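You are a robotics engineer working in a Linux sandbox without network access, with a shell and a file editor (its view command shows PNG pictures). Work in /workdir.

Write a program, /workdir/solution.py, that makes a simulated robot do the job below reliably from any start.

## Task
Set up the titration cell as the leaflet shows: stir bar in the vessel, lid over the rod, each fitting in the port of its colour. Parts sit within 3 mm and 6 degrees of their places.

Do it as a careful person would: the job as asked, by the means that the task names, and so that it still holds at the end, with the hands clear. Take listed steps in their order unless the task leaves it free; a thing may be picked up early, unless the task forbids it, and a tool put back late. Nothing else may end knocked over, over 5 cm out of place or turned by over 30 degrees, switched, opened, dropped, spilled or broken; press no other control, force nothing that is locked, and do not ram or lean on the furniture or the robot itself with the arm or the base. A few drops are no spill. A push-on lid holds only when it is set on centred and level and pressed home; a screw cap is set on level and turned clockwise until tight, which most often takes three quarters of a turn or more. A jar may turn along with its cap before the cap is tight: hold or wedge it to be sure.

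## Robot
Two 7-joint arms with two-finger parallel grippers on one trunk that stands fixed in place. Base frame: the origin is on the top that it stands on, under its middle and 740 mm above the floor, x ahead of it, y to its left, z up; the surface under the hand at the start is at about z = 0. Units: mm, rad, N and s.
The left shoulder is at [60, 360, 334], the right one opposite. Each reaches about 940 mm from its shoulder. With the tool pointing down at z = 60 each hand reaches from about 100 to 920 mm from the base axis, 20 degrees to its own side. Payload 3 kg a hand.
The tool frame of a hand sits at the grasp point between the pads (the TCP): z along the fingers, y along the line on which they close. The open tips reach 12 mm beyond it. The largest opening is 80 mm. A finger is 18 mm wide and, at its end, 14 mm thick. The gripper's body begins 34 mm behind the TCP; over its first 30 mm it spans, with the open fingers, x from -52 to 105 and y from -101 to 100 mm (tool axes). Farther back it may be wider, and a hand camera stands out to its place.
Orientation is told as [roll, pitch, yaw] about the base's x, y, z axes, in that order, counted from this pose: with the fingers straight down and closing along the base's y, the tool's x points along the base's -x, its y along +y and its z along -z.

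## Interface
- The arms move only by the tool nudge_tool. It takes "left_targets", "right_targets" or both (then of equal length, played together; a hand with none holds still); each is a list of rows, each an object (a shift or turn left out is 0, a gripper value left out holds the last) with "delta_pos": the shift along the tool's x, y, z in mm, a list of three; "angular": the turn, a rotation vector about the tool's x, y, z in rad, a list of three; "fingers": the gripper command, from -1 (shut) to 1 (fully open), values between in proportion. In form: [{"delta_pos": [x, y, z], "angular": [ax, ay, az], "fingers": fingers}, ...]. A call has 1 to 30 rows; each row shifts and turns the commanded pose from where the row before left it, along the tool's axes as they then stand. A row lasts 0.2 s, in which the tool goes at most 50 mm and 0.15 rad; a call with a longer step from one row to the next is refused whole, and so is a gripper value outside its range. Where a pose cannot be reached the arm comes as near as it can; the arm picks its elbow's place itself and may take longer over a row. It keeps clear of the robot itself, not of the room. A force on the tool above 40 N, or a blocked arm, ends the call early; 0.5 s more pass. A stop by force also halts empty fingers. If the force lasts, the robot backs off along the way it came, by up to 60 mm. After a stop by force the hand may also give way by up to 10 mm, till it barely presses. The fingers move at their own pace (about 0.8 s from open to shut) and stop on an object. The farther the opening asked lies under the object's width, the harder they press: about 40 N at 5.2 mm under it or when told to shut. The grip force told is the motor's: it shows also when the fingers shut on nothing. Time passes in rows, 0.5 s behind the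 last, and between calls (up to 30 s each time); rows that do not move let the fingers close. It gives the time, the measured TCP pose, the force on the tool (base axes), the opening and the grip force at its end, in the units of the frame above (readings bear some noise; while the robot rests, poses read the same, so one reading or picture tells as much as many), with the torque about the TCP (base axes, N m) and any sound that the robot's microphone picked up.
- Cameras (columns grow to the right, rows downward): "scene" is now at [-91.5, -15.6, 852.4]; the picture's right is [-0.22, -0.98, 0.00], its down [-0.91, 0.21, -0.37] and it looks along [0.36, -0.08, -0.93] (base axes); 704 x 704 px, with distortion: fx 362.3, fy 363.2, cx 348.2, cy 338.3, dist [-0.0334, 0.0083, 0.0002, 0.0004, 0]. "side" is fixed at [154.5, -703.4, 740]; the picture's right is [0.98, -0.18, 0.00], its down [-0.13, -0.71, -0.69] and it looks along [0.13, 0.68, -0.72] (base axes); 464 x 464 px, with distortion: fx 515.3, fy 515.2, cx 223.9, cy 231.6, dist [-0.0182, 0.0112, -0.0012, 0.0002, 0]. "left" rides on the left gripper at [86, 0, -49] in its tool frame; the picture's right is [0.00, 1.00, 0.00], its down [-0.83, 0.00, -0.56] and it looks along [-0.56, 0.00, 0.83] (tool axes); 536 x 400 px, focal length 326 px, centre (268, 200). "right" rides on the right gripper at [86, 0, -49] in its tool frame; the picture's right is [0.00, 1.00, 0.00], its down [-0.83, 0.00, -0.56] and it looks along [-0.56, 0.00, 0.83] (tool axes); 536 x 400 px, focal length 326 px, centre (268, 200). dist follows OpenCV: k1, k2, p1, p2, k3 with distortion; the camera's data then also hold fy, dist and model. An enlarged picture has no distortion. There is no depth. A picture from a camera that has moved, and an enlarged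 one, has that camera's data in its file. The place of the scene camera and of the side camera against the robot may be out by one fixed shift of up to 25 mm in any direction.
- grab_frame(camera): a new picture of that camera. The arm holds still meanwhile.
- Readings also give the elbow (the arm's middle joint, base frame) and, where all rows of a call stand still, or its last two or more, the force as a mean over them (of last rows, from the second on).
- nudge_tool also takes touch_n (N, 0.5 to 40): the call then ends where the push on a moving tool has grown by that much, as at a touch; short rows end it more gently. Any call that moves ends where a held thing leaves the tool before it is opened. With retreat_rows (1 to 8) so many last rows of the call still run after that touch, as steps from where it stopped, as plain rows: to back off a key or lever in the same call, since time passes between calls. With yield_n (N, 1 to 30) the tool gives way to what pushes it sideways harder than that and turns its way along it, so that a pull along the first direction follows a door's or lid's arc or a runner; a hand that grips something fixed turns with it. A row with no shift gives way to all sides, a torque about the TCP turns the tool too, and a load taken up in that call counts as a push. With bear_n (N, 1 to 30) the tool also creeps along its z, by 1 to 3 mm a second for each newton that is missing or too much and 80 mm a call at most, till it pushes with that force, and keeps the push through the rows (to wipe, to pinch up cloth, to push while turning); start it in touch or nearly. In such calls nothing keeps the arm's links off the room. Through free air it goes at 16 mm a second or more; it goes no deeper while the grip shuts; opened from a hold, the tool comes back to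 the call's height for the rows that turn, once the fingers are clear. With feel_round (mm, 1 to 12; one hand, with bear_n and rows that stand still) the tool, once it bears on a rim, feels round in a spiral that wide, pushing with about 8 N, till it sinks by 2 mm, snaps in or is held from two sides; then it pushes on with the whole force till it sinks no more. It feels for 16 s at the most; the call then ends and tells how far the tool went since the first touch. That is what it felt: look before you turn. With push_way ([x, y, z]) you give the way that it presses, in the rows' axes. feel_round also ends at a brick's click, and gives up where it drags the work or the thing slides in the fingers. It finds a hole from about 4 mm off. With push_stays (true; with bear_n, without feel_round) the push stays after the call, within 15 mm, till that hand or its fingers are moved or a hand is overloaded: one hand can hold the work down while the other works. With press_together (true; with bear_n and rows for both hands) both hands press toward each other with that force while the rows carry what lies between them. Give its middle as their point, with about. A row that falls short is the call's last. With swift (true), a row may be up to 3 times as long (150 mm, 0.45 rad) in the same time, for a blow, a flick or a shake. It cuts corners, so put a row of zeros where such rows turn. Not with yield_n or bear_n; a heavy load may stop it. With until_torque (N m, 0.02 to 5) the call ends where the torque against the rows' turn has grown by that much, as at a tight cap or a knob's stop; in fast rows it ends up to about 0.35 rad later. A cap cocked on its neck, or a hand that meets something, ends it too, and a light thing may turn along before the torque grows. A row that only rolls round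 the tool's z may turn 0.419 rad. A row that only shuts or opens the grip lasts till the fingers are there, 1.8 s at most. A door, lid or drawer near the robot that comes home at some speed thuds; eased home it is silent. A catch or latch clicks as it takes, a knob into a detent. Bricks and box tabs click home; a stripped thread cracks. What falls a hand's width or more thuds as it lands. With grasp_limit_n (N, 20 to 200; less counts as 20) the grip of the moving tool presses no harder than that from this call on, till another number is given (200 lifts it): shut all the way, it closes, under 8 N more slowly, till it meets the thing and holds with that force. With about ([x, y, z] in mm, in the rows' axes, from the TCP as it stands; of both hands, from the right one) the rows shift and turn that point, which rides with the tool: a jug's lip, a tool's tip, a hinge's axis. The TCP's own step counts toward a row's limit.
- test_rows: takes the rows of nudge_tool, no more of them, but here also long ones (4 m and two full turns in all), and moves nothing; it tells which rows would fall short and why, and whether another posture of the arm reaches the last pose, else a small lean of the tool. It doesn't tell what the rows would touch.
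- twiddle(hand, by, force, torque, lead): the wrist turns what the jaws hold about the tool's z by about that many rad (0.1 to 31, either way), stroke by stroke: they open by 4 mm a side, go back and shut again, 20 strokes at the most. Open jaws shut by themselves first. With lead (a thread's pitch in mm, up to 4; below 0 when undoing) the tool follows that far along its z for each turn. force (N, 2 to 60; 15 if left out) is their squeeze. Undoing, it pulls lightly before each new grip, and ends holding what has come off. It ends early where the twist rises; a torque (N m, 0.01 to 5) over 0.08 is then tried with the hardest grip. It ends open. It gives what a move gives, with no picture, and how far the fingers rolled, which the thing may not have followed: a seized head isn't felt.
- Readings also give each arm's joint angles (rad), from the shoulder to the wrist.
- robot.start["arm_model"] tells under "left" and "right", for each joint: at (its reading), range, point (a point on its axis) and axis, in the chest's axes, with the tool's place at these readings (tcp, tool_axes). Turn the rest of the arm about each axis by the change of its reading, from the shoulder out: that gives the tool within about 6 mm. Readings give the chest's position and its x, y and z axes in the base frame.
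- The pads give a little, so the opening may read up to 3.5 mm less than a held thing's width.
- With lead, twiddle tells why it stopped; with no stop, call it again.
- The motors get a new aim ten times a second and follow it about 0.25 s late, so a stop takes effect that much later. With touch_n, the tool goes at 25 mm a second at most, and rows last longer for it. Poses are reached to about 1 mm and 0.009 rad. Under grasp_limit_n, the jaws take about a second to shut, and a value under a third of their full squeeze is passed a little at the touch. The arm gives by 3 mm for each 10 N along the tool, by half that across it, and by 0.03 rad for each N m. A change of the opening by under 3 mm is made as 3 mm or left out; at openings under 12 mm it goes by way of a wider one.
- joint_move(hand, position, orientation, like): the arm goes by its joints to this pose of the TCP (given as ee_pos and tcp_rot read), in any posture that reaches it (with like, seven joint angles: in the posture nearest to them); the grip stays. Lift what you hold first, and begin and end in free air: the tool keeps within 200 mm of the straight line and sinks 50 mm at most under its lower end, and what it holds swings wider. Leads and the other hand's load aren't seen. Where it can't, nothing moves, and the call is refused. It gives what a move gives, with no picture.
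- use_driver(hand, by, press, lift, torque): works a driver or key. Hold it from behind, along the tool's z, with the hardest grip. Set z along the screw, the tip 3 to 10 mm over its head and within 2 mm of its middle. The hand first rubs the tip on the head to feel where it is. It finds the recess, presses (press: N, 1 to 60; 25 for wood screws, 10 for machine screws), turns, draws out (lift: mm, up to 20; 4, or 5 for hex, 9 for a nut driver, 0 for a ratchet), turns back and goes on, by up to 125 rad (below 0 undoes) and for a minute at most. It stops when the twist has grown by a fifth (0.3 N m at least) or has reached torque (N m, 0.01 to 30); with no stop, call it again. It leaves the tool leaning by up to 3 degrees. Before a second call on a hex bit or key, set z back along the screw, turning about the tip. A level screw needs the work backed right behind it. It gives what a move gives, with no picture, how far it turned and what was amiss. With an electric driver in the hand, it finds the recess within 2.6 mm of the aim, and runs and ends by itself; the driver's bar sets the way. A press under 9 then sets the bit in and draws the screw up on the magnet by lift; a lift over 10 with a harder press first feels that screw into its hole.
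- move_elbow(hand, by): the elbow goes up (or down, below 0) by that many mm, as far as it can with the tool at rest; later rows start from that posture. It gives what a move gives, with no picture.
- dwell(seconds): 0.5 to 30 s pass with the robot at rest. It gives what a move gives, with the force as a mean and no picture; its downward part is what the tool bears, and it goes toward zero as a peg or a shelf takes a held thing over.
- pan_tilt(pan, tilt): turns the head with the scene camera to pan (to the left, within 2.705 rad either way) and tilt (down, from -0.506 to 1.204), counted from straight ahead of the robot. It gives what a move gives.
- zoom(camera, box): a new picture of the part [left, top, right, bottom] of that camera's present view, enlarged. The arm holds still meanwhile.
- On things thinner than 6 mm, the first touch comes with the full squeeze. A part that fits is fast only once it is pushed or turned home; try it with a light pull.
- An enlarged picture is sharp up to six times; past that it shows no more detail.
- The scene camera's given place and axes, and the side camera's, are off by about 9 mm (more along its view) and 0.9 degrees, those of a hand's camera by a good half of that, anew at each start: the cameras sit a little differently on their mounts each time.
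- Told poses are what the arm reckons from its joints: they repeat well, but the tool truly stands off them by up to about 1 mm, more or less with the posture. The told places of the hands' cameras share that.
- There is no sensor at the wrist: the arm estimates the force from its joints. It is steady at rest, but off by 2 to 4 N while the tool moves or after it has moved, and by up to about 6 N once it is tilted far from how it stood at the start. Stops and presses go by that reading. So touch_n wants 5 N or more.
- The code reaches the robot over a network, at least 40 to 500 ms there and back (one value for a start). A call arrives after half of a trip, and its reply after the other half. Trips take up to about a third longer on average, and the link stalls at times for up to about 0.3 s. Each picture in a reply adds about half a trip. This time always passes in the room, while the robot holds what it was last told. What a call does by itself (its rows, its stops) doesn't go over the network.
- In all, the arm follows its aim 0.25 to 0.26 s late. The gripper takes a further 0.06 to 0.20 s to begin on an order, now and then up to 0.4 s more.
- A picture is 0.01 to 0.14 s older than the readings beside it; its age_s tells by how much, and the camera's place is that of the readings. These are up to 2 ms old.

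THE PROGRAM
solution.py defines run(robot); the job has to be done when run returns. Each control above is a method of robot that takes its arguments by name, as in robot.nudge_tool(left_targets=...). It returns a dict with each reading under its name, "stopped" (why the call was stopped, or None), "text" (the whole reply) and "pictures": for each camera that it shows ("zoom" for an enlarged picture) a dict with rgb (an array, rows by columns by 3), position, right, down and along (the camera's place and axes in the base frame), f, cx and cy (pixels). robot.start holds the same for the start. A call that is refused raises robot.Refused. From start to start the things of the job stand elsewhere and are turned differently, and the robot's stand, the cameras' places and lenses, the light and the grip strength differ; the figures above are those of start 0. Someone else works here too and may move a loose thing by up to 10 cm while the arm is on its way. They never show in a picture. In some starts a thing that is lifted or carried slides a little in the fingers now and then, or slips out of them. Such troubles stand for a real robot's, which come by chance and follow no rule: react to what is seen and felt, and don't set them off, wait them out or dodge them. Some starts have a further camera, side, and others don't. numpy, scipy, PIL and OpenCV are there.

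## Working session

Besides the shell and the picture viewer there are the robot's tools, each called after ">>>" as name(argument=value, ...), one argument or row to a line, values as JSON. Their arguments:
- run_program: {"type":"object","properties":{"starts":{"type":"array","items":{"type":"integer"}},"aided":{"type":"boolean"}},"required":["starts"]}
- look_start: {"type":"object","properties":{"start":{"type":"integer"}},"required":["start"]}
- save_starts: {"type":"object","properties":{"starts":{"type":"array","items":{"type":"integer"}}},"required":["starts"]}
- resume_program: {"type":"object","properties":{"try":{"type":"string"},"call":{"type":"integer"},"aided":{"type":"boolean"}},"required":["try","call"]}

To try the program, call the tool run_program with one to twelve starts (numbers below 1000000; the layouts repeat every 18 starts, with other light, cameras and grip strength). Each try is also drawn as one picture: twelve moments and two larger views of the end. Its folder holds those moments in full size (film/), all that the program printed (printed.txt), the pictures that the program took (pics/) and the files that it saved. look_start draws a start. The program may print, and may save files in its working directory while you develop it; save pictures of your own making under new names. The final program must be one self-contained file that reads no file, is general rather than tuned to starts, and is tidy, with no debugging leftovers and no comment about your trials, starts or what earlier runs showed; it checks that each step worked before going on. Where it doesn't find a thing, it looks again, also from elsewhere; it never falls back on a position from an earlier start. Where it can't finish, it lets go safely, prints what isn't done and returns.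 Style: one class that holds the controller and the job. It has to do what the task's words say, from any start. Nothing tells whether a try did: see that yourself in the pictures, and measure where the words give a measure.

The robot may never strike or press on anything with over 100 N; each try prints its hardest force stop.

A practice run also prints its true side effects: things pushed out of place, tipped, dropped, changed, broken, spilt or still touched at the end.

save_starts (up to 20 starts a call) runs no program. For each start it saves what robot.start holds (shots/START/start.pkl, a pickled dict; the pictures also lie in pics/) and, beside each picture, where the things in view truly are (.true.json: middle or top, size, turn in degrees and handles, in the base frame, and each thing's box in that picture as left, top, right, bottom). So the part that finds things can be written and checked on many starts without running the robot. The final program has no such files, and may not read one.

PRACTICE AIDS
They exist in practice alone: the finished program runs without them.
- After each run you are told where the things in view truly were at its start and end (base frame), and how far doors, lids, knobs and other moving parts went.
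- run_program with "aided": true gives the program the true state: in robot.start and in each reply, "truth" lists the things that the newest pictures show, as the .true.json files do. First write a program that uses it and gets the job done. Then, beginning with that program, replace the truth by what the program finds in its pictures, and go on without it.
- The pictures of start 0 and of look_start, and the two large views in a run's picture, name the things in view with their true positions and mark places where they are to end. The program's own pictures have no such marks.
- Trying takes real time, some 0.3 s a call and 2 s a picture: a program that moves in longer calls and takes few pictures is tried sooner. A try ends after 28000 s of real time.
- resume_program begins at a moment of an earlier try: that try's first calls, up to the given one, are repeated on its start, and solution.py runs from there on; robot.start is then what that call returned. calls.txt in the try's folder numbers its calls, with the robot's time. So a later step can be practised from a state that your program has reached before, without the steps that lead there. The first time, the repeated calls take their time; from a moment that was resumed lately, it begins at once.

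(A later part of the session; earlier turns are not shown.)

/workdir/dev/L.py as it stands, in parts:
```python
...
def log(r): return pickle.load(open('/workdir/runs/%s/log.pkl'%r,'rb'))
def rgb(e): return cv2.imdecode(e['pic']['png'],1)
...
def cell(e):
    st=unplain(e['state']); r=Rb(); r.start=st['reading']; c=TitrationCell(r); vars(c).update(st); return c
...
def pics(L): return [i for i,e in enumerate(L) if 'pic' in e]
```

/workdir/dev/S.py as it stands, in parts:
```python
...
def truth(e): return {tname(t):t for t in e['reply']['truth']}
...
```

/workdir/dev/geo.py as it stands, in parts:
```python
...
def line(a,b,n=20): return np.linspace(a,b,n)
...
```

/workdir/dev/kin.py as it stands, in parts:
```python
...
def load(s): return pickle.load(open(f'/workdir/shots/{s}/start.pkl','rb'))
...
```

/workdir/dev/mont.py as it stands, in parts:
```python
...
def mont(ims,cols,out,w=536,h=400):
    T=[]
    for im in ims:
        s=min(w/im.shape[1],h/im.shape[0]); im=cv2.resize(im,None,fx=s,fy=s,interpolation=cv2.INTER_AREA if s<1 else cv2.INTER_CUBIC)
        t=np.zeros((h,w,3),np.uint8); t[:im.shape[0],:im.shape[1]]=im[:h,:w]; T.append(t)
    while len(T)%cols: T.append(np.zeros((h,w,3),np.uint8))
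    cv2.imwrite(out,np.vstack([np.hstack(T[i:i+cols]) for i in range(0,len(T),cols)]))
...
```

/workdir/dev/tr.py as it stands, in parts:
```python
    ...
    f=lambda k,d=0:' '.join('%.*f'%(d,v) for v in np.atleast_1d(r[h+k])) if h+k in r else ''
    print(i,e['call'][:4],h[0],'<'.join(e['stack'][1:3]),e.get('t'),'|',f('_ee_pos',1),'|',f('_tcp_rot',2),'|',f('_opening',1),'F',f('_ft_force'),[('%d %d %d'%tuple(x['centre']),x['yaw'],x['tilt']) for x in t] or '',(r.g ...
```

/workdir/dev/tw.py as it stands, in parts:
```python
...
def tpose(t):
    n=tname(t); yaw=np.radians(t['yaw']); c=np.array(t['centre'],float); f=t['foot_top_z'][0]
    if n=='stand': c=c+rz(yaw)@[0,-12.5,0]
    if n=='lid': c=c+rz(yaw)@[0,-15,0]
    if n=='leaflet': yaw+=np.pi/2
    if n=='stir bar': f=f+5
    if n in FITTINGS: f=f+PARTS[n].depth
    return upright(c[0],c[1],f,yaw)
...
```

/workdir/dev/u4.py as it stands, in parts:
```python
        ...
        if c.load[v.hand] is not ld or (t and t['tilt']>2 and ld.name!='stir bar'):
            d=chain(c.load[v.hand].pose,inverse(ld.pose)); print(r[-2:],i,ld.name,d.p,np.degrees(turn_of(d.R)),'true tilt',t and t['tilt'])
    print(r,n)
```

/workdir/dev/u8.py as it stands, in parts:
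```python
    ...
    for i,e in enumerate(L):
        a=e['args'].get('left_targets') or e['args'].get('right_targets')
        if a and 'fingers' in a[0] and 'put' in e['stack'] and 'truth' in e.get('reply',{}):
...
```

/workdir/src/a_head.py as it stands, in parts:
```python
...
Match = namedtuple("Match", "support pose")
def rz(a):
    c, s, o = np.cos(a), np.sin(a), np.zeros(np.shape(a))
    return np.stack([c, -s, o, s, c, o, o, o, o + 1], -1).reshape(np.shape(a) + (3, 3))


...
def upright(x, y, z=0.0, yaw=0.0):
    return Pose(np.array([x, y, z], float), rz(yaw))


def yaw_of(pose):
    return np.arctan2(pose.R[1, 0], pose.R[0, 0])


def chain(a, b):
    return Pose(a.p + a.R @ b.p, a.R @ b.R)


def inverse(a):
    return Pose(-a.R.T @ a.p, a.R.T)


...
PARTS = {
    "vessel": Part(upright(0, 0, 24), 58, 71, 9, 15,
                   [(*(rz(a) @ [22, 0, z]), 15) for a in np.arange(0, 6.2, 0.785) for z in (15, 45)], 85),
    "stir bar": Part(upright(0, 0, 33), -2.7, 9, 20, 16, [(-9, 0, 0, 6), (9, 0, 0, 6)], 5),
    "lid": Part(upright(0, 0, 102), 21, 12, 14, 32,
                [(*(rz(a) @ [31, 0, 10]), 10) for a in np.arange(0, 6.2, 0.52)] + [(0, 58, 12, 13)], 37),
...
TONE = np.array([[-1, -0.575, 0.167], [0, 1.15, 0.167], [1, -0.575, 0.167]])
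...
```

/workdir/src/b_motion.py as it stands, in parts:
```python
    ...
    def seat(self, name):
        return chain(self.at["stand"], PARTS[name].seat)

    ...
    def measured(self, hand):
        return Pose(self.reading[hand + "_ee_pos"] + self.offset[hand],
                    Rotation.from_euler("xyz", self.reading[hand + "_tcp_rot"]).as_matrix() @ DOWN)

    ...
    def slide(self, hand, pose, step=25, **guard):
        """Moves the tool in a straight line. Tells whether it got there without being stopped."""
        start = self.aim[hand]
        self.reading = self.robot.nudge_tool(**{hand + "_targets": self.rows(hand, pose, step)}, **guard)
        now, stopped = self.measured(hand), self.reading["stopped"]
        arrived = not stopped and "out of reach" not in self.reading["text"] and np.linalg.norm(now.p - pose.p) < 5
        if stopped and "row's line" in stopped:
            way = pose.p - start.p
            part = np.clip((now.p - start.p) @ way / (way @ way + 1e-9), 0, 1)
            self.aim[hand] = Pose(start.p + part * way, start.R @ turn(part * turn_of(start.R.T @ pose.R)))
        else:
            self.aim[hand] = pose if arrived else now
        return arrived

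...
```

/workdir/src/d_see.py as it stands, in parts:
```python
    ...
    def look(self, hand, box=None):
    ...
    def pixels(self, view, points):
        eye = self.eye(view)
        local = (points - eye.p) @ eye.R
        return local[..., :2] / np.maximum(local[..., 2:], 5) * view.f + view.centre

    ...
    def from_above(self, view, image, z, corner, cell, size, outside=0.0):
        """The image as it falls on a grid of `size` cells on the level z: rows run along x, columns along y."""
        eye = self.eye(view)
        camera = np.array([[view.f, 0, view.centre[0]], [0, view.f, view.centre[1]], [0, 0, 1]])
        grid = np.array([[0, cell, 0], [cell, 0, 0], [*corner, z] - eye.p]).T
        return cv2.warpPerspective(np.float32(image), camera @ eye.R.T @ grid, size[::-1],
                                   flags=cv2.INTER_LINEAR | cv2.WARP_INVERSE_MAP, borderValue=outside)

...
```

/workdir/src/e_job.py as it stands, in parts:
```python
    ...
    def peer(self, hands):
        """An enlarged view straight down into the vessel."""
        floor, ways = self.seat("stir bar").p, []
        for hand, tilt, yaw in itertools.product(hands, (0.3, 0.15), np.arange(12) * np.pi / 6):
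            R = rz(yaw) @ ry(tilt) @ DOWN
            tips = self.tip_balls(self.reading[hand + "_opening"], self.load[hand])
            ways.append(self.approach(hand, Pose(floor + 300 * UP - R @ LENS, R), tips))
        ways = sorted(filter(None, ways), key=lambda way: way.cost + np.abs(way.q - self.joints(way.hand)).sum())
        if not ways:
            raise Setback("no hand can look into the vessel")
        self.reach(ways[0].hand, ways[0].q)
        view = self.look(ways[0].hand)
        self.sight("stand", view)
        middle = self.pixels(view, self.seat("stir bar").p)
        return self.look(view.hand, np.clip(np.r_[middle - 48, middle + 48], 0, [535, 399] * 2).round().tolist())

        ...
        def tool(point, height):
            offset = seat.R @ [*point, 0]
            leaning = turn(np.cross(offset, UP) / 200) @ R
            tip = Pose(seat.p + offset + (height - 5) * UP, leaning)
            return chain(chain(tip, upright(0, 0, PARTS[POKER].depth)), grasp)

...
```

>>> run_program(
  starts=[37,42,43,47],
  aided=true,
)

```text
start 37: the program ran to its end; ended at 684 s after 394 calls; force stops 0; side effects: cell probe is still touched; picture: runs/019_start37/film.png
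truly, at the start (base frame, mm): cell stand middle [402.0, 312.0, 70.0], turned -121.0 degrees; titration vessel middle [202.0, 300.0, 43.0], turned 165.0 degrees; long stir bar middle [508.0, 554.0, 5.0], turned 59.0 degrees; cell lid middle [281.0, 499.0, 19.0], turned 119.0 degrees; electrode sleeve middle [198.0, 148.0, 98.0], turned -104.0 degrees; glass electrode middle [159.0, -8.0, 79.0], turned -104.0 degrees; dosing tip middle [178.0, 70.0, 81.0], turned -104.0 degrees; temperature probe middle [168.0, 31.0, 83.0], turned -104.0 degrees; drying tube middle [149.0, -46.0, 117.0], turned -104.0 degrees; port stopper middle [188.0, 109.0, 107.0], turned -104.0 degrees; leaflet middle [613.0, 223.0, 133.0], turned -88.0 degrees
truly, at the end (base frame, mm): cell stand middle [402.0, 312.0, 70.0], turned -121.0 degrees; titration vessel middle [392.0, 318.0, 67.0], turned 28.0 degrees; long stir bar middle [388.0, 314.0, 33.0], turned 37.0 degrees; cell lid middle [281.0, 499.0, 19.0], turned 119.0 degrees; electrode sleeve middle [198.0, 147.0, 98.0], turned -104.0 degrees; glass electrode middle [159.0, -8.0, 79.0], turned -104.0 degrees; dosing tip middle [178.0, 70.0, 81.0], turned -104.0 degrees; temperature probe middle [169.0, 29.0, 198.0], turned 65.0 degrees; drying tube middle [149.0, -47.0, 117.0], turned -104.0 degrees; port stopper middle [188.0, 109.0, 107.0], turned -104.0 degrees; fitting holder middle [173.0, 50.0, 49.0], turned -104.0 degrees; slotted carrier middle [273.0, -225.0, 18.0], turned -90.0 degrees; keeper disc middle [418.0, -225.0, 12.0], turned -90.0 degrees
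calib stand True [-0.95  1.77]
vessel the fingers cannot come down beside the vessel
vessel the fingers cannot come down beside the vessel
drop (array([0.01, 0.84]), np.float64(0.0), 0)
s -8 g 1 d 5.6 h 1.1 -> along 6.3 side -0.9 turn -12 tilt 0
s 8 g -1 d 6.8 h 1.4 -> along 5.7 side -0.2 turn 10 tilt 0
s -11 g -1 d 8.1 h 1.1 -> along 4.4 side -0.8 turn -10 tilt 0
s 99 g 1 d 7.8 h 0.9 -> along 8.5 side -0.3 turn -1 tilt 0
s -4 g -1 d 5.7 h 1.5 -> along 5.0 side 0.6 turn -6 tilt 0
s 8 g 1 d 7.5 h 1.5 -> along 8.8 side 1.8 turn 14 tilt 0
s 99 g -1 d 7.9 h 2.6 -> along 8.1 side 1.4 turn -1 tilt 0
s 99 g 1 d 4.0 h 1.8 -> along 4.5 side -0.3 turn -1 tilt 0
s -8 g 1 d 6.7 h 2.0 -> along 7.1 side -1.2 turn -14 tilt 0
s 11 g -1 d 6.2 h 4.0 -> along 2.8 side -0.3 turn 7 tilt 0
s 99 g 1 d 6.3 h 5.6 -> along 6.4 side -0.7 turn -2 tilt 0
s -8 g -1 d 7.6 h 7.4 -> along 5.7 side 0.2 turn -11 tilt 0
s -11 g 1 d 5.5 h 7.2 -> along 6.4 side -0.3 turn -14 tilt 0
s 8 g -1 d 3.1 h 7.5 -> along 1.4 side 0.1 turn 3 tilt 0
Traceback (most recent call last):
  File "solution.py", line 1376, in run
    try: cell.run()
         ~~~~~~~~^^
  File "solution.py", line 1342, in run
    s.set_aside(hand); s.park()
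    ~~~~~~~~~~~^^^^^^
  File "solution.py", line 1161, in set_aside
    self.put(hand, self.turned(self.slot(name)), "holder")
    ~~~~~~~~^^^^^^^^^^^^^^^^^^^^^^^^^^^^^^^^^^^^^^^^^^^^^^
  File "solution.py", line 1147, in put
    self.give_up(way, f"the {name} does not go down into its place")
    ~~~~~~~~~~~~^^^^^^^^^^^^^^^^^^^^^^^^^^^^^^^^^^^^^^^^^^^^^^^^^^^^
  File "solution.py", line 1084, in give_up
    raise Setback(reason)
<run_path>.Setback: the temperature probe does not go down into its place
Traceback (most recent call last):
  File "solution.py", line 1376, in run
    try: cell.run()
         ~~~~~~~~^^
  File "solution.py", line 1342, in run
    s.set_aside(hand); s.park()
    ~~~~~~~~~~~^^^^^^
  File "solution.py", line 1161, in set_aside
    self.put(hand, self.turned(self.slot(name)), "holder")
    ~~~~~~~~^^^^^^^^^^^^^^^^^^^^^^^^^^^^^^^^^^^^^^^^^^^^^^
  File "solution.py", line 1147, in put
    self.give_up(way, f"the {name} does not go down into its place")
    ~~~~~~~~~~~~^^^^^^^^^^^^^^^^^^^^^^^^^^^^^^^^^^^^^^^^^^^^^^^^^^^^
  File "solution.py", line 1084, in give_up
    raise Setback(reason)
<run_path>.Setback: the temperature probe does not go down into its place

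t 684.4 calls 394 pics 73 cpu 113

start 42: the program ran to its end; ended at 707 s after 351 calls; force stops 0; side effects: none; picture: runs/019_start42/film.png
truly, at the start (base frame, mm): cell stand middle [315.0, 126.0, 70.0], turned -126.0 degrees; titration vessel middle [459.0, 354.0, 43.0], turned 89.0 degrees; long stir bar middle [162.0, 136.0, 5.0], turned 172.0 degrees; cell lid middle [265.0, 440.0, 19.0], turned -164.0 degrees; electrode sleeve middle [256.0, -7.0, 98.0], turned -88.0 degrees; glass electrode middle [261.0, -167.0, 79.0], turned -88.0 degrees; dosing tip middle [259.0, -87.0, 81.0], turned -88.0 degrees; temperature probe middle [260.0, -127.0, 83.0], turned -88.0 degrees; drying tube middle [263.0, -207.0, 117.0], turned -88.0 degrees; port stopper middle [257.0, -47.0, 107.0], turned -88.0 degrees; leaflet middle [582.0, -35.0, 133.0], turned -95.0 degrees
truly, at the end (base frame, mm): cell stand middle [315.0, 126.0, 70.0], turned -126.0 degrees; titration vessel middle [305.0, 133.0, 67.0], turned 83.0 degrees; long stir bar middle [314.0, 134.0, 33.0], turned -104.0 degrees; cell lid middle [265.0, 440.0, 19.0], turned -164.0 degrees; electrode sleeve middle [256.0, -7.0, 98.0], turned -88.0 degrees; glass electrode middle [261.0, -167.0, 79.0], turned -88.0 degrees; dosing tip middle [259.0, -87.0, 81.0], turned -88.0 degrees; temperature probe middle [260.0, -127.0, 83.0], turned -102.0 degrees; drying tube middle [263.0, -207.0, 117.0], turned -88.0 degrees; port stopper middle [257.0, -47.0, 107.0], turned -88.0 degrees
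calib stand True [-1.4   1.48]
stir bar the grip on the stir bar failed
stir bar the stir bar is not where it was
drop (array([1.83, 1.47]), np.float64(0.017453292519943098), 0)
s -11 g -1 d 7.2 h 1.7 -> along 4.4 side 0.7 turn -12 tilt 0
s 8 g 1 d 8.8 h 1.7 -> along 8.1 side 1.3 turn 16 tilt 0
s 11 g -1 d 6.7 h 1.8 -> along 5.1 side -0.4 turn 12 tilt 0
s -4 g -1 d 6.4 h 1.6 -> along 6.3 side 0.1 turn -7 tilt 0
s -11 g 1 d 5.7 h 1.9 -> along 4.3 side -1.1 turn -13 tilt 0
s 0 g -1 d 7.6 h 1.9 -> along 7.6 side 0.2 turn -3 tilt 0
s -4 g 1 d 4.5 h 1.8 -> along 5.4 side 0.0 turn -7 tilt 0
s 4 g 1 d 9.0 h 1.8 -> along 8.9 side 0.4 turn 8 tilt 0
s 11 g 1 d 4.3 h 2.0 -> along 4.1 side 0.5 turn 9 tilt 0
s 0 g -1 d 4.3 h 1.8 -> along 4.9 side 1.0 turn -2 tilt 0
s -8 g -1 d 8.6 h 1.7 -> along 7.1 side 0.2 turn -15 tilt 0
s 0 g 1 d 5.7 h 1.8 -> along 7.0 side -0.6 turn -4 tilt 0
s 99 g -1 d 3.7 h 2.1 -> along 6.0 side -0.1 turn -0 tilt 0
s -8 g 1 d 8.3 h 2.0 -> along 7.0 side -1.1 turn -15 tilt 0
t 706.5 calls 351 pics 73 cpu 97

start 43: the program ran to its end; ended at 746 s after 399 calls; force stops 40, the hardest at 55 N; side effects: none; picture: runs/019_start43/film.png
truly, at the start (base frame, mm): cell stand middle [308.0, 72.0, 70.0], turned -6.0 degrees; titration vessel middle [29.0, 112.0, 43.0], turned -49.0 degrees; long stir bar middle [463.0, 237.0, 5.0], turned -81.0 degrees; cell lid middle [310.0, 272.0, 19.0], turned 44.0 degrees; electrode sleeve middle [302.0, -100.0, 98.0], turned -67.0 degrees; glass electrode middle [364.0, -247.0, 79.0], turned -67.0 degrees; dosing tip middle [333.0, -174.0, 81.0], turned -67.0 degrees; temperature probe middle [348.0, -211.0, 83.0], turned -67.0 degrees; drying tube middle [379.0, -284.0, 117.0], turned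 -67.0 degrees; port stopper middle [317.0, -137.0, 107.0], turned -67.0 degrees; leaflet middle [565.0, -38.0, 133.0], turned -92.0 degrees; leaflet middle [572.0, -640.0, 133.0], turned -90.0 degrees; fitting holder middle [340.0, -192.0, 49.0], turned -67.0 degrees; keeper disc middle [368.0, -475.0, 12.0], turned -90.0 degrees
truly, at the end (base frame, mm): cell stand middle [316.0, 90.0, 70.0], turned 0.0 degrees; titration vessel middle [446.0, 370.0, 43.0], turned 162.0 degrees; long stir bar middle [463.0, 237.0, 5.0], turned -81.0 degrees; cell lid middle [310.0, 272.0, 19.0], turned 44.0 degrees; electrode sleeve middle [302.0, -100.0, 98.0], turned -67.0 degrees; glass electrode middle [364.0, -247.0, 79.0], turned -67.0 degrees; dosing tip middle [333.0, -174.0, 81.0], turned -67.0 degrees; temperature probe middle [348.0, -211.0, 83.0], turned -68.0 degrees; drying tube middle [379.0, -284.0, 117.0], turned -67.0 degrees; port stopper middle [317.0, -137.0, 107.0], turned -67.0 degrees
calib stand True [ 0.3  -1.32]
slid vessel [-0.5  0.6  3.4] [ 0.  8. -1.] t 181.9
vessel the vessel does not go down into its place
vessel the vessel does not go down into its place
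vessel the vessel does not go down into its place
vessel the vessel does not go down into its place
vessel the vessel does not go down into its place
vessel the vessel does not go down into its place
vessel the vessel does not go down into its place
vessel the vessel does not go down into its place
stir bar no arm can take the stir bar
stir bar no arm can take the stir bar
stir bar no arm can take the stir bar
stir bar no arm can take the stir bar
stir bar no arm can take the stir bar
stir bar no arm can take the stir bar
stir bar no arm can take the stir bar
stir bar no arm can take the stir bar
drop (array([136.9, 192.8]), np.float64(-1.3089969389957472), 0)
s -8 g 1 d 6.5 h 39.3 -> along 6.5 side -20.4 turn -4 tilt 0
s -4 g -1 d 4.5 h 34.5 -> along 0.0 side 0.0 turn -0 tilt 0
s 99 g 1 d 3.2 h 35.6 -> along 6.1 side 1.7 turn -1 tilt 0
s 11 g -1 d 8.4 h 26.2 -> along 2.1 side 0.7 turn -0 tilt 0
s 0 g -1 d 6.9 h 29.5 -> along 0.0 side 0.0 turn -0 tilt 0
s 11 g -1 d 4.1 h 25.9 -> along 2.1 side 0.7 turn -0 tilt 0
s 99 g 1 d 8.5 h 33.0 -> along 5.8 side 0.7 turn -1 tilt 0
s 11 g -1 d 4.8 h 22.7 -> along 1.0 side -0.2 turn -0 tilt 0
s 99 g -1 d 7.2 h 10.9 -> along -2.0 side 0.3 turn -0 tilt 0
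s 0 g 1 d 7.2 h 16.2 -> along 0.0 side 0.0 turn 0 tilt 0
s 4 g -1 d 7.9 h 23.3 -> along 0.0 side 0.0 turn -0 tilt 0
s 11 g -1 d 3.3 h 19.1 -> along 0.0 side 0.0 turn -0 tilt 0
s -4 g 1 d 5.1 h 17.0 -> along -1.0 side 0.2 turn 0 tilt 0
s -8 g -1 d 8.1 h 27.2 -> along 0.0 side 0.0 turn -0 tilt 0
t 746.4 calls 399 pics 80 cpu 132

start 47: the program ran to its end; ended at 499 s after 320 calls; force stops 0; side effects: none; picture: runs/019_start47/film.png
truly, at the start (base frame, mm): cell stand middle [247.0, 62.0, 70.0], turned -78.0 degrees; titration vessel middle [404.0, 79.0, 43.0], turned -171.0 degrees; long stir bar middle [430.0, 201.0, 5.0], turned -114.0 degrees; cell lid middle [388.0, 365.0, 19.0], turned 168.0 degrees; electrode sleeve middle [291.0, -74.0, 98.0], turned -60.0 degrees; glass electrode middle [372.0, -212.0, 79.0], turned -60.0 degrees; dosing tip middle [331.0, -143.0, 81.0], turned -60.0 degrees; temperature probe middle [352.0, -177.0, 83.0], turned -60.0 degrees; drying tube middle [392.0, -246.0, 117.0], turned -60.0 degrees; port stopper middle [311.0, -108.0, 107.0], turned -60.0 degrees; leaflet middle [606.0, 3.0, 133.0], turned -86.0 degrees; fitting holder middle [342.0, -160.0, 49.0], turned -60.0 degrees; keeper disc middle [418.0, -425.0, 12.0], turned -90.0 degrees; leaflet middle [622.0, -590.0, 133.0], turned -90.0 degrees
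truly, at the end (base frame, mm): cell stand middle [247.0, 62.0, 70.0], turned -78.0 degrees; titration vessel middle [235.0, 59.0, 67.0], turned -88.0 degrees; long stir bar middle [230.0, 51.0, 33.0], turned -80.0 degrees; cell lid middle [388.0, 365.0, 19.0], turned 168.0 degrees; electrode sleeve middle [291.0, -74.0, 98.0], turned -60.0 degrees; glass electrode middle [372.0, -212.0, 79.0], turned -60.0 degrees; dosing tip middle [331.0, -143.0, 81.0], turned -60.0 degrees; temperature probe middle [353.0, -175.0, 83.0], turned -75.0 degrees; drying tube middle [392.0, -246.0, 117.0], turned -60.0 degrees; port stopper middle [311.0, -108.0, 107.0], turned -60.0 degrees
calib stand True [-2.17  0.34]
drop (array([0.44, 0.14]), np.float64(-0.01745329251994332), 0)
s 0 g 1 d 4.4 h 1.6 -> along 7.1 side -0.4 turn 1 tilt 0
s 0 g 1 d 3.0 h 1.7 -> along 5.1 side -0.1 turn 3 tilt 0
s 4 g -1 d 3.4 h 1.6 -> along 2.9 side -0.8 turn 3 tilt 0
s 8 g -1 d 3.0 h 1.7 -> along 3.1 side 0.4 turn 7 tilt 0
s 99 g 1 d 5.2 h 1.8 -> along 7.1 side 0.4 turn -1 tilt 0
s -11 g -1 d 7.0 h 1.9 -> along 5.1 side 0.6 turn -11 tilt 0
s 4 g -1 d 7.5 h 1.7 -> along 6.1 side -0.6 turn 9 tilt 0
s -4 g 1 d 8.4 h 1.6 -> along 9.0 side -0.9 turn -8 tilt 0
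s -11 g -1 d 3.1 h 2.0 -> along 2.0 side 0.1 turn -5 tilt 0
s -11 g -1 d 3.6 h 1.7 -> along 3.0 side -0.2 turn -6 tilt 0
s -11 g -1 d 4.6 h 1.8 -> along 4.1 side 0.4 turn -8 tilt 0
s -11 g 1 d 4.3 h 1.9 -> along 3.8 side -1.2 turn -7 tilt 0
s 11 g 1 d 3.3 h 1.7 -> along 1.3 side 1.8 turn 4 tilt 0
s 0 g -1 d 4.2 h 1.9 -> along 6.1 side -0.5 turn 4 tilt 0
t 498.6 calls 320 pics 70 cpu 96
```

```bash
cd /workdir/dev && export OMP_NUM_THREADS=1; cat > w1.py <<'EOF'
from S import *
# in-hand true pose of the load along a run
r=sys.argv[1]; L=log(r); a,b=int(sys.argv[2]),int(sys.argv[3]); last=None
for i,e in list(enumerate(L))[a:b]:
    if 'state' in e: c=cell(e)
    if 'state' not in e: 
        if e.get('reply',{}).get('stopped') or 'out of reach' in e.get('reply',{}).get('text',''):
            h='left' if 'left_targets' in e['args'] or e['args'].get('hand')=='left' else 'right'; R=e['reply']
            print(i,'<'.join(e['stack'][1:3]),R[h+'_ee_pos'],R[h+'_ft_force'],(R['stopped'] or R['text'][R['text'].find('out of reach'):])[:110])
        continue
    h=e['args']['camera']; ld=c.load[h]; T=truth(e)
    if ld and ld.name in T and e['call']!='zoom':
        t=T[ld.name]; tool=c.measured(h); p=chain(tool,ld.pose); P=PARTS[ld.name]
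        mid={'vessel':[0,0,42.5],'lid':[0,15,18.5],'stir bar':[0,0,0]}.get(ld.name,[0,0,(P.top-P.depth)/2])
        d=tool.R.T@(np.array(t['centre'])+c.offset['left']-(p.p+p.R@mid))
        print(i,e['stack'][2],ld.name,'t',e['t'],'centre err (tool)',d.round(1),'true tilt',t['tilt'],'believed %.0f'%np.degrees(np.arccos(min(1,p.R[2,2]))),'tool tilt %.0f'%np.degrees(np.arccos(-tool.R[2,2])),'open',c.reading[h+'_opening'])
EOF
python3 w1.py 019_start43 50 110; python3 w1.py 019_start37 0 400 | grep -v "stroke<" | cut -c1-220 | tail -32
```

```text
63 install vessel t 164.2 centre err (tool) [ 0.4 -1.6  0. ] true tilt 0 believed 0 tool tilt 0 open 70.8
70 put vessel t 181.9 centre err (tool) [-2.   1.2 -0.8] true tilt 0 believed 0 tool tilt 0 open 70.8
72 put vessel t 184.3 centre err (tool) [-4.7  0.5 -2.8] true tilt 8 believed 0 tool tilt 8 open 70.8
74 put<install [306.0, 58.6, 104.7] [0.1, -1.0, -0.4] stopped in row 7 (right hand): the force on the tool changed by as much as was asked; the commanded pose now l
75 put<install [305.9, 58.5, 104.7] [-0.8, -1.9, 0.7] stopped in row 3 (right hand): the force on the tool changed by as much as was asked; the commanded pose now l
76 put<install [305.8, 58.4, 104.6] [-0.6, -1.5, 1.4] stopped in row 3 (right hand): the force on the tool changed by as much as was asked; the commanded pose now l
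79 put vessel t 195.2 centre err (tool) [-5.6  0.3 -3. ] true tilt 8 believed 0 tool tilt 8 open 70.8
81 put vessel t 197.9 centre err (tool) [-4.1  1.1 -2.4] true tilt 8 believed 0 tool tilt 8 open 70.8
83 put<install [305.7, 58.6, 104.4] [0.3, -2.0, 0.0] stopped in row 7 (right hand): the force on the tool changed by as much as was asked; the commanded pose now l
84 put<install [305.7, 58.4, 104.4] [-0.3, -2.5, 0.0] stopped in row 3 (right hand): the force on the tool changed by as much as was asked; the commanded pose now l
85 put<install [305.6, 58.2, 104.3] [0.1, -1.9, 0.2] stopped in row 3 (right hand): the force on the tool changed by as much as was asked; the commanded pose now l
89 put vessel t 211.8 centre err (tool) [-5.1 -0.9 -4.1] true tilt 8 believed 0 tool tilt 7 open 70.8
91 put vessel t 215.3 centre err (tool) [-5.3 -1.2 -3.7] true tilt 8 believed 0 tool tilt 7 open 70.8
93 put<install [307.7, 59.0, 104.7] [0.3, -1.4, -0.3] stopped in row 7 (right hand): the force on the tool changed by as much as was asked; the commanded pose now l
94 put<install [307.7, 58.8, 104.6] [-0.4, -2.0, 0.8] stopped in row 3 (right hand): the force on the tool changed by as much as was asked; the commanded pose now l
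95 put<install [307.8, 58.7, 104.5] [-0.5, -1.6, 0.2] stopped in row 3 (right hand): the force on the tool changed by as much as was asked; the commanded pose now l
99 put vessel t 228.6 centre err (tool) [-4.6  0.3 -3.4] true tilt 8 believed 0 tool tilt 7 open 70.8
101 put vessel t 232.0 centre err (tool) [-5.2 -0.  -3.6] true tilt 8 believed 0 tool tilt 7 open 70.8
103 put<install [307.0, 58.2, 104.7] [0.3, -1.0, -0.1] stopped in row 7 (right hand): the force on the tool changed by as much as was asked; the commanded pose now l
104 put<install [306.9, 58.4, 104.6] [0.4, -1.3, 0.3] stopped in row 3 (right hand): the force on the tool changed by as much as was asked; the commanded pose now l
105 put<install [306.8, 58.3, 104.4] [1.1, -1.5, 0.0] stopped in row 3 (right hand): the force on the tool changed by as much as was asked; the commanded pose now l
108 put vessel t 243.1 centre err (tool) [-4.9 -0.6 -3.4] true tilt 8 believed 0 tool tilt 7 open 70.8
56 take<install [202.7, 298.2, 107.6] [-0.1, -1.7, 1.7] out of reach, approached as far as the arm can: row 6 (row 6: the arm would meet the robot's body; short by 5.
64 take<install [202.6, 297.9, 106.4] [-1.7, -0.1, 0.5] out of reach, approached as far as the arm can: row 6 (row 6: the arm would meet the robot's body; short by 5.
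76 install vessel t 187.7 centre err (tool) [-0.1  1.2  0.9] true tilt 0 believed 0 tool tilt 14 open 71.4
79 put vessel t 194.2 centre err (tool) [-1.4 -1.7  1.4] true tilt 0 believed 0 tool tilt 14 open 71.4
81 put vessel t 196.7 centre err (tool) [-2.3 -1.6  0.9] true tilt 0 believed 0 tool tilt 14 open 71.4
83 put<install [388.5, 317.6, 96.8] [-2.9, 0.2, 1.1] stopped in row 9 (right hand): the force on the tool changed by as much as was asked; the commanded pose now l
99 install stir bar t 227.6 centre err (tool) [-0.8 -0.3 -0. ] true tilt 0 believed 0 tool tilt 0 open 8.8
102 put stir bar t 231.1 centre err (tool) [-0.8  0.2  0.3] true tilt 0 believed 0 tool tilt 0 open 8.8
104 put stir bar t 233.2 centre err (tool) [-0.2  0.1  0.4] true tilt 0 believed 0 tool tilt 0 open 8.8
125 run temperature probe t 266.9 centre err (tool) [-0.2 -0.7 -0. ] true tilt 1 believed 0 tool tilt 0 open 14.2
129 run temperature probe t 274.4 centre err (tool) [-0.9  2.2 -0.7] true tilt 17 believed 17 tool tilt 17 open 14.2
147 run temperature probe t 304.6 centre err (tool) [-3.4 -0.8 -1.7] true tilt 9 believed 9 tool tilt 9 open 14.2
165 run temperature probe t 332.1 centre err (tool) [-4.  -1.2 -0.2] true tilt 9 believed 8 tool tilt 8 open 14.2
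183 run temperature probe t 359.7 centre err (tool) [-3.7 -1.6 -0.4] true tilt 9 believed 9 tool tilt 9 open 14.2
201 run temperature probe t 386.7 centre err (tool) [-3.  -1.  -0.6] true tilt 9 believed 9 tool tilt 9 open 14.2
219 run temperature probe t 414.0 centre err (tool) [-3.4 -2.   0. ] true tilt 8 believed 8 tool tilt 8 open 14.2
237 run temperature probe t 441.8 centre err (tool) [-2.8 -1.1 -0.2] true tilt 8 believed 8 tool tilt 8 open 14.1
255 run temperature probe t 469.3 centre err (tool) [-2.9 -1.2  0.3] true tilt 9 believed 9 tool tilt 9 open 14.1
273 run temperature probe t 496.8 centre err (tool) [-4.1 -0.5 -0.4] true tilt 8 believed 8 tool tilt 8 open 14.1
291 run temperature probe t 524.0 centre err (tool) [-3.9 -1.1  2.1] true tilt 8 believed 9 tool tilt 9 open 14.1
309 run temperature probe t 551.2 centre err (tool) [-4.2 -0.1  1.5] true tilt 8 believed 9 tool tilt 9 open 14.1
327 run temperature probe t 578.1 centre err (tool) [-4.  -0.8  3.8] true tilt 9 believed 9 tool tilt 9 open 14.1
345 run temperature probe t 604.7 centre err (tool) [-3.6 -0.7  5.5] true tilt 9 believed 9 tool tilt 9 open 13.9
363 run temperature probe t 631.3 centre err (tool) [-3.3 -0.6  5.6] true tilt 9 believed 9 tool tilt 9 open 13.9
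381 run temperature probe t 658.3 centre err (tool) [-2.4 -1.   5.4] true tilt 10 believed 9 tool tilt 9 open 13.9
386 put temperature probe t 670.7 centre err (tool) [-2.5  1.1  5.6] true tilt 1 believed 0 tool tilt 0 open 13.9
388 put temperature probe t 672.4 centre err (tool) [-2.9  0.9  5. ] true tilt 1 believed 0 tool tilt 0 open 13.9
390 put<set_aside [168.9, 31.3, 139.3] [0.1, 0.8, 2.4] stopped in row 24 (right hand): the force on the tool changed by as much as was asked; the commanded pose now 
391 put<set_aside [169.2, 31.4, 139.3] [-1.9, 0.9, 2.2] stopped in row 3 (right hand): the force on the tool changed by as much as was asked; the commanded pose now l
392 put<set_aside [169.2, 31.4, 139.3] [-3.4, 1.1, 1.2] stopped in row 3 (right hand): the force on the tool changed by as much as was asked; the commanded pose now l
```

```bash
cd /workdir/dev && export OMP_NUM_THREADS=1; cat > w2.py <<'EOF'
from S import *
ims=[]
for r in ('019_start37','019_start42','019_start47'):
    L=log(r); Z=[i for i in pics(L) if L[i]['call']=='zoom']
    for k in (0,1,5,9,14):
        i=Z[k]; ims.append(cv2.resize(rgb(L[i])[...,::-1],(320,320),interpolation=cv2.INTER_AREA))
    print(rgb(L[i]).shape,L[i]['args'],{k:v for k,v in L[i]['pic'].items() if k!='png'},{k:v for k,v in L[i-1]['pic'].items() if k!='png'})
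mont(ims,5,'../v/a.png',320,320)
EOF
python3 w2.py | tail -1
```

```text
(400, 536, 3) {'camera': 'right', 'box': [218.0, 2.0, 314.0, 98.0]} {'position': array([237.2,  58.7, 331.9]), 'right': array([-0.87,  0.5 , -0.  ]), 'down': array([0.45, 0.78, 0.43]), 'along': array([ 0.22,  0.38, -0.9 ]), 'f': 1357.8, 'cx': 276.3, 'cy': 825.0, 'age_s': 0.028} {'position': array([237.3,  58.7, 331.9]), 'right': array([-0.87,  0.5 , -0.  ]), 'down': array([0.45, 0.78, 0.43]), 'along': array([ 0.22,  0.38, -0.9 ]), 'f': 325.9, 'cx': 268.0, 'cy': 200.0, 'age_s': 0.036}
```

View /workdir/v/a.png

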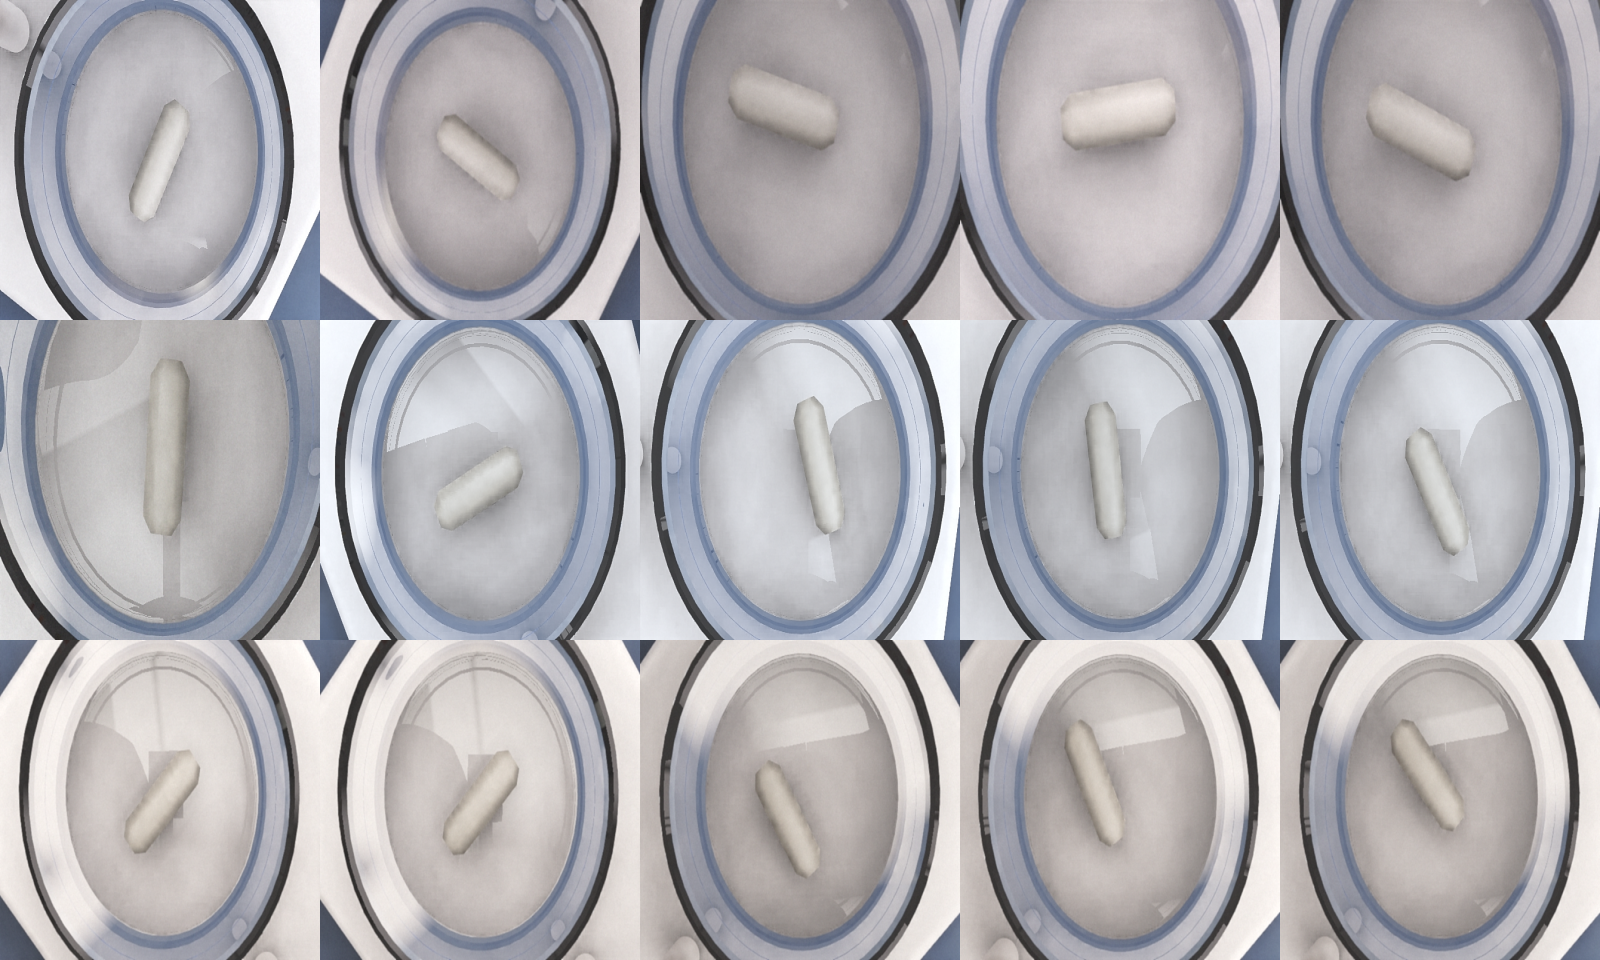

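```bash
cd /workdir/dev && export OMP_NUM_THREADS=1; cat > w3.py <<'EOF'
from S import *
import glob
def zview(e):
    c=cell(e); p=e['pic']
    class R:
        def zoom(s,**k): return {'pictures':{'zoom':dict(p,rgb=rgb(e))}}
    c.robot=R(); return c,c.look(e['args']['camera'],[0])
def zooms(pat='019*'):
    for f in sorted(glob.glob('../runs/%s/log.pkl'%pat)):
        r=f.split('/')[2]; L=log(r)
        for i in pics(L):
            if L[i]['call']=='zoom' and L[i]['stack'][1]=='peer':
                T=truth(L[i-1]); 
                if 'stir bar' not in T or T['stir bar']['centre'][2]<20: continue
                c,v=zview(L[i]); yield r,i,c,v,chain(inverse(tpose(T['stand'])),tpose(T['stir bar']))
def find(c,v,wy=1,wb=1):
    cell=0.4; seat=c.seat('stir bar'); n=170
    tones=np.log(cv2.GaussianBlur(v.rgb,(0,0),1))@np.float32(TONE)
    img=c.from_above(v,wb*tones[...,2]-wy*tones[...,0],seat.p[2],seat.p[:2]-cell*n/2,cell,(n+1,n+1))
    g=np.moveaxis(np.mgrid[-47:48,-47:48],0,-1)*cell
    best=(-1,)
    for yaw in np.arange(90)*np.pi/90:
        l=g@rz(yaw)[:2,:2]; d=np.hypot(np.maximum(np.abs(l[...,0])-10.7,0),l[...,1])-4.3
        t=np.float32(-(d+D0)*np.exp(-0.5*((d+D0)/SG)**2)); t-=np.abs(t)*t.sum()/np.abs(t).sum()
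        s=cv2.filter2D(img,-1,t/np.abs(t).sum(),borderType=cv2.BORDER_REPLICATE)
        ij=np.moveaxis(np.mgrid[:n+1,:n+1]-n/2,0,-1)*cell; u=rz(yaw)[:2,0]*13
        s[np.maximum(np.linalg.norm(ij+u,axis=2),np.linalg.norm(ij-u,axis=2))>RM]=0
        k=np.unravel_index(np.argmax(s),s.shape)
        best=max(best,(s[k],yaw,*ij[k]))
    return best[0],upright(*(seat.p[:2]+best[2:]),seat.p[2],best[1])
if __name__=='__main__':
    Z=list(zooms())
    for wy,wb,D0,SG,RM in ((1,0,0,1,27),(0,1,1,1,27),(1,1,.8,1,27),(2,1,.5,1,27),(2,1,.5,1.5,27),(2,1,.5,1,30)):
        E={}
        for r,i,c,v,t in Z[::2]:
            s,p=find(c,v,wy,wb); q=chain(inverse(c.at['stand']),p); E.setdefault(r,[]).append(np.r_[q.p[:2]-t.p[:2],(np.degrees(yaw_of(q)-yaw_of(t))+90)%180-90,s*100])
        print(wy,wb,D0,SG,RM,*[(np.abs(np.array(e)).max(0)[:3].round(1),np.array(e)[:,3].min().round(1)) for e in E.values()])
EOF
python3 w3.py
```

```text
1 0 0 1 27 (array([1. , 0.3, 4.1]), np.float64(1.4)) (array([0.8, 0.3, 2.4]), np.float64(1.4)) (array([1.1, 0.6, 1.9]), np.float64(1.4))
0 1 1 1 27 (array([10.2, 27.2, 20.1]), np.float64(4.9)) (array([18.2,  8.8, 85.4]), np.float64(4.0)) (array([1.6, 0.6, 1.1]), np.float64(4.3))
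1 1 0.8 1 27 (array([10.7, 27. , 20.1]), np.float64(5.2)) (array([18. ,  9.1, 85.4]), np.float64(4.0)) (array([1.6, 0.6, 3. ]), np.float64(4.1))
2 1 0.5 1 27 (array([10.9, 26.7, 20.1]), np.float64(6.0)) (array([17.5, 11.2, 85.4]), np.float64(4.6)) (array([1.6, 0.7, 3. ]), np.float64(4.7))
2 1 0.5 1.5 27 (array([10.4, 26.8, 20.1]), np.float64(6.7)) (array([17.6, 10.3, 85.4]), np.float64(5.1)) (array([1.6, 0.7, 3. ]), np.float64(5.1))
2 1 0.5 1 30 (array([18.4, 26.5, 43. ]), np.float64(8.0)) (array([28.2, 17.2, 85.4]), np.float64(11.5)) (array([33.1, 27.3, 74.1]), np.float64(7.4))
```

```bash
cd /workdir/dev && export OMP_NUM_THREADS=1; cat > w4.py <<'EOF'
from w3 import *
def find(self,view,CL,wb,D0,SG,RM):
    seat, cell = self.seat("stir bar"), 0.4
    grid = np.moveaxis(np.mgrid[-80:81, -80:81], 0, -1) * cell
    floor = np.float32(np.linalg.norm(grid, axis=2) < RM)
    tones = np.log(cv2.GaussianBlur(view.rgb, (0, 0), 1)) @ np.float32(TONE)
    image = np.zeros_like(floor)
    for weights in ((-1, 0, 0), (0, 0, wb)):
        shade = self.from_above(view, tones @ weights, seat.p[2], seat.p[:2] + grid[0, 0], cell, floor.shape)
        mean = cv2.GaussianBlur(shade * floor, (0, 0), 8) / (cv2.GaussianBlur(floor, (0, 0), 8) + 1e-6)
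        image += floor * np.clip((shade - mean) / CL, -1, 1)
    found = []
    for yaw in np.arange(120) * np.pi / 120:
        local = np.abs(grid[32:-32, 32:-32] @ rz(yaw)[:2, :2])
        outside = np.hypot(np.maximum(local[..., 0] - 10.7, 0), local[..., 1]) - D0
        shape = -outside * np.exp(-0.5 * (outside / SG) ** 2)
        shape /= np.where(shape > 0, shape[shape > 0].sum(), -shape[shape < 0].sum())
        score = cv2.filter2D(image, -1, shape, borderType=cv2.BORDER_CONSTANT)
        i = np.unravel_index(np.argmax(score), score.shape)
        found.append(Match(score[i], upright(*(seat.p[:2] + grid[i]), seat.p[2], yaw)))
    b=max(found, key=lambda match: match.support)
    return b
if __name__=='__main__':
    Z=list(zooms())
    for a in ((.03,1,3.8,1,26.5),(.02,.5,3.8,1,26.5),(.02,.5,3.5,1.5,26.5),(.02,.5,3.8,1.5,26.5),(.02,1,3.5,1.2,26.5),(.02,.5,3.8,1.2,28)):
        E={};N=[]
        for r,i,c,v,t in Z:
            s,p=find(c,v,*a); q=chain(inverse(c.at['stand']),p); E.setdefault(r,[]).append(np.r_[q.p[:2]-t.p[:2],(np.degrees(yaw_of(q)-yaw_of(t))+90)%180-90,s])
            # the same picture with the bar painted out
            m=np.zeros(v.rgb.shape[:2],np.uint8); e=[tuple(np.int32(c.pixels(v,p.p+p.R@[k,0,0]))) for k in (-12,12)]; cv2.line(m,*e,1,int(18*v.f/300))
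            if i%3==0: N.append(find(c,v._replace(rgb=np.float32(cv2.inpaint(np.uint8(v.rgb-10),m,3,cv2.INPAINT_TELEA))+10),*a).support)
        print(a,*[(np.abs(np.array(e)).max(0)[:3].round(1).tolist(),float(np.array(e)[:,3].min().round(2))) for e in E.values()],'empty %.2f'%max(N))
EOF
python3 w4.py
```

```text
(0.03, 1, 3.8, 1, 26.5) ([1.4, 1.5, 2.1], 1.53) ([17.8, 8.0, 85.4], 1.13) ([1.6, 0.9, 3.0], 1.19) empty 1.31
(0.02, 0.5, 3.8, 1, 26.5) ([1.3, 1.5, 2.1], 1.56) ([17.8, 8.0, 85.4], 1.19) ([1.6, 0.9, 3.0], 1.3) empty 1.40
(0.02, 0.5, 3.5, 1.5, 26.5) ([1.2, 1.1, 2.1], 1.42) ([1.8, 1.6, 2.0], 1.27) ([1.6, 0.7, 2.0], 1.36) empty 1.32
(0.02, 0.5, 3.8, 1.5, 26.5) ([1.0, 1.2, 2.1], 1.59) ([1.4, 1.6, 2.0], 1.32) ([1.6, 0.8, 2.0], 1.41) empty 1.35
(0.02, 1, 3.5, 1.2, 26.5) ([1.4, 1.5, 3.1], 1.5) ([1.8, 1.8, 2.0], 1.4) ([1.8, 0.7, 3.0], 1.45) empty 1.25
(0.02, 0.5, 3.8, 1.2, 28) ([1.4, 1.3, 2.1], 1.51) ([1.4, 1.6, 2.0], 1.28) ([1.6, 0.8, 3.0], 1.38) empty 1.34
```

```bash
cd /workdir/dev && export OMP_NUM_THREADS=1; cat > w4.py <<'EOF'
from w3 import *
def find(self,view,CL,wb,D0,SG,RM):
    seat, cell = self.seat("stir bar"), 0.4
    grid = np.moveaxis(np.mgrid[-80:81, -80:81], 0, -1) * cell
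    floor = np.float32(np.linalg.norm(grid, axis=2) < RM)
    tones = np.log(cv2.GaussianBlur(view.rgb, (0, 0), 1)) @ np.float32(TONE)
    image = np.zeros_like(floor)
    for weights in ((-1, 0, 0), (0, 0, wb)):
        shade = self.from_above(view, tones @ weights, seat.p[2], seat.p[:2] + grid[0, 0], cell, floor.shape)
        mean = cv2.GaussianBlur(shade * floor, (0, 0), 8) / (cv2.GaussianBlur(floor, (0, 0), 8) + 1e-6)
        image += floor * np.clip((shade - mean) / CL, -1, 1)
    found = []
    for yaw in np.arange(120) * np.pi / 120:
        along, across = np.moveaxis(grid[32:-32, 32:-32] @ rz(yaw)[:2, :2], 2, 0)
        outside = np.hypot(np.maximum(np.abs(along) - 10.7, 0), across) - D0
        score = 1
        for side in (across > 0, across < 0):
            shape = -outside * np.exp(-0.5 * (outside / SG) ** 2) * side
            shape /= np.where(shape > 0, shape[shape > 0].sum(), -shape[shape < 0].sum())
            score = score * np.maximum(cv2.filter2D(image, -1, shape, borderType=cv2.BORDER_CONSTANT), 0)
        i = np.unravel_index(np.argmax(score), score.shape)
        found.append(Match(np.sqrt(score[i]), upright(*(seat.p[:2] + grid[i]), seat.p[2], yaw)))
    b=max(found, key=lambda match: match.support)
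    return b
if __name__=='__main__':
    Z=list(zooms())
    for a in ((.02,.5,3.8,1.5,26.5),(.04,.5,3.8,1.5,26.5),(.04,1,3.5,1.2,26.5),(.04,.3,3.8,1.5,26.5),(.03,.5,3.5,2,26.5),(.1,.5,3.5,1.5,26.5)):
        E={};N=[]
        for r,i,c,v,t in Z:
            s,p=find(c,v,*a); q=chain(inverse(c.at['stand']),p); E.setdefault(r,[]).append(np.r_[q.p[:2]-t.p[:2],(np.degrees(yaw_of(q)-yaw_of(t))+90)%180-90,s])
            m=np.zeros(v.rgb.shape[:2],np.uint8); e=[tuple(np.int32(c.pixels(v,p.p+p.R@[k,0,0]))) for k in (-12,12)]; cv2.line(m,*e,1,int(18*v.f/300))
            if i%3==0: N.append(find(c,v._replace(rgb=np.float32(cv2.inpaint(np.uint8(v.rgb-10),m,3,cv2.INPAINT_TELEA))+10),*a).support)
        print(a,*[(np.abs(np.array(e)).max(0)[:3].round(1).tolist(),float(np.array(e)[:,3].min().round(2))) for e in E.values()],'empty',np.percentile(N,[50,100]))
EOF
python3 w4.py
```

```text
(0.02, 0.5, 3.8, 1.5, 26.5) ([1.0, 1.3, 2.1], 1.55) ([1.4, 1.6, 2.0], 1.25) ([1.6, 0.8, 2.0], 1.41) empty [0.32 1.21]
(0.04, 0.5, 3.8, 1.5, 26.5) ([5.3, 21.9, 23.3], 0.91) ([18.6, 1.3, 85.4], 0.78) ([1.6, 0.8, 3.0], 0.8) empty [0.16 1.22]
(0.04, 1, 3.5, 1.2, 26.5) ([1.4, 1.4, 2.6], 1.24) ([1.8, 1.8, 2.6], 1.01) ([1.8, 0.7, 3.0], 1.16) empty [0.39 1.05]
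(0.04, 0.3, 3.8, 1.5, 26.5) ([7.6, 26.9, 23.3], 0.7) ([18.8, 1.8, 85.4], 0.56) ([1.4, 0.8, 2.8], 0.59) empty [0.08 1.14]
(0.03, 0.5, 3.5, 2, 26.5) ([4.0, 16.7, 13.1], 1.05) ([18.1, 8.2, 85.4], 0.92) ([1.6, 0.7, 2.1], 0.96) empty [0.25 1.29]
(0.1, 0.5, 3.5, 1.5, 26.5) ([7.1, 27.3, 23.3], 0.4) ([19.0, 2.9, 85.4], 0.31) ([1.6, 0.8, 3.0], 0.33) empty [0.07 1.04]
```

```bash
cd /workdir/dev && export OMP_NUM_THREADS=1; cat > w5.py <<'EOF'
from w4 import *
ims=[]
for r,i,c,v,t in list(zooms())[::3]:
    seat=c.seat('stir bar'); im=c.from_above(v,v.rgb-10,33,seat.p[:2]-36,.25,(289,289))[...,::-1].clip(0,255).astype(np.uint8).copy()
    cv2.circle(im,(144,144),106,(0,0,255),1); cv2.putText(im,'%s %d'%(r[-2:],i),(3,14),0,.5,(0,255,255),1); ims.append(im)
mont(ims,6,'../v/a.png',260,260)
EOF
python3 w5.py
```

```text
(no output)
```

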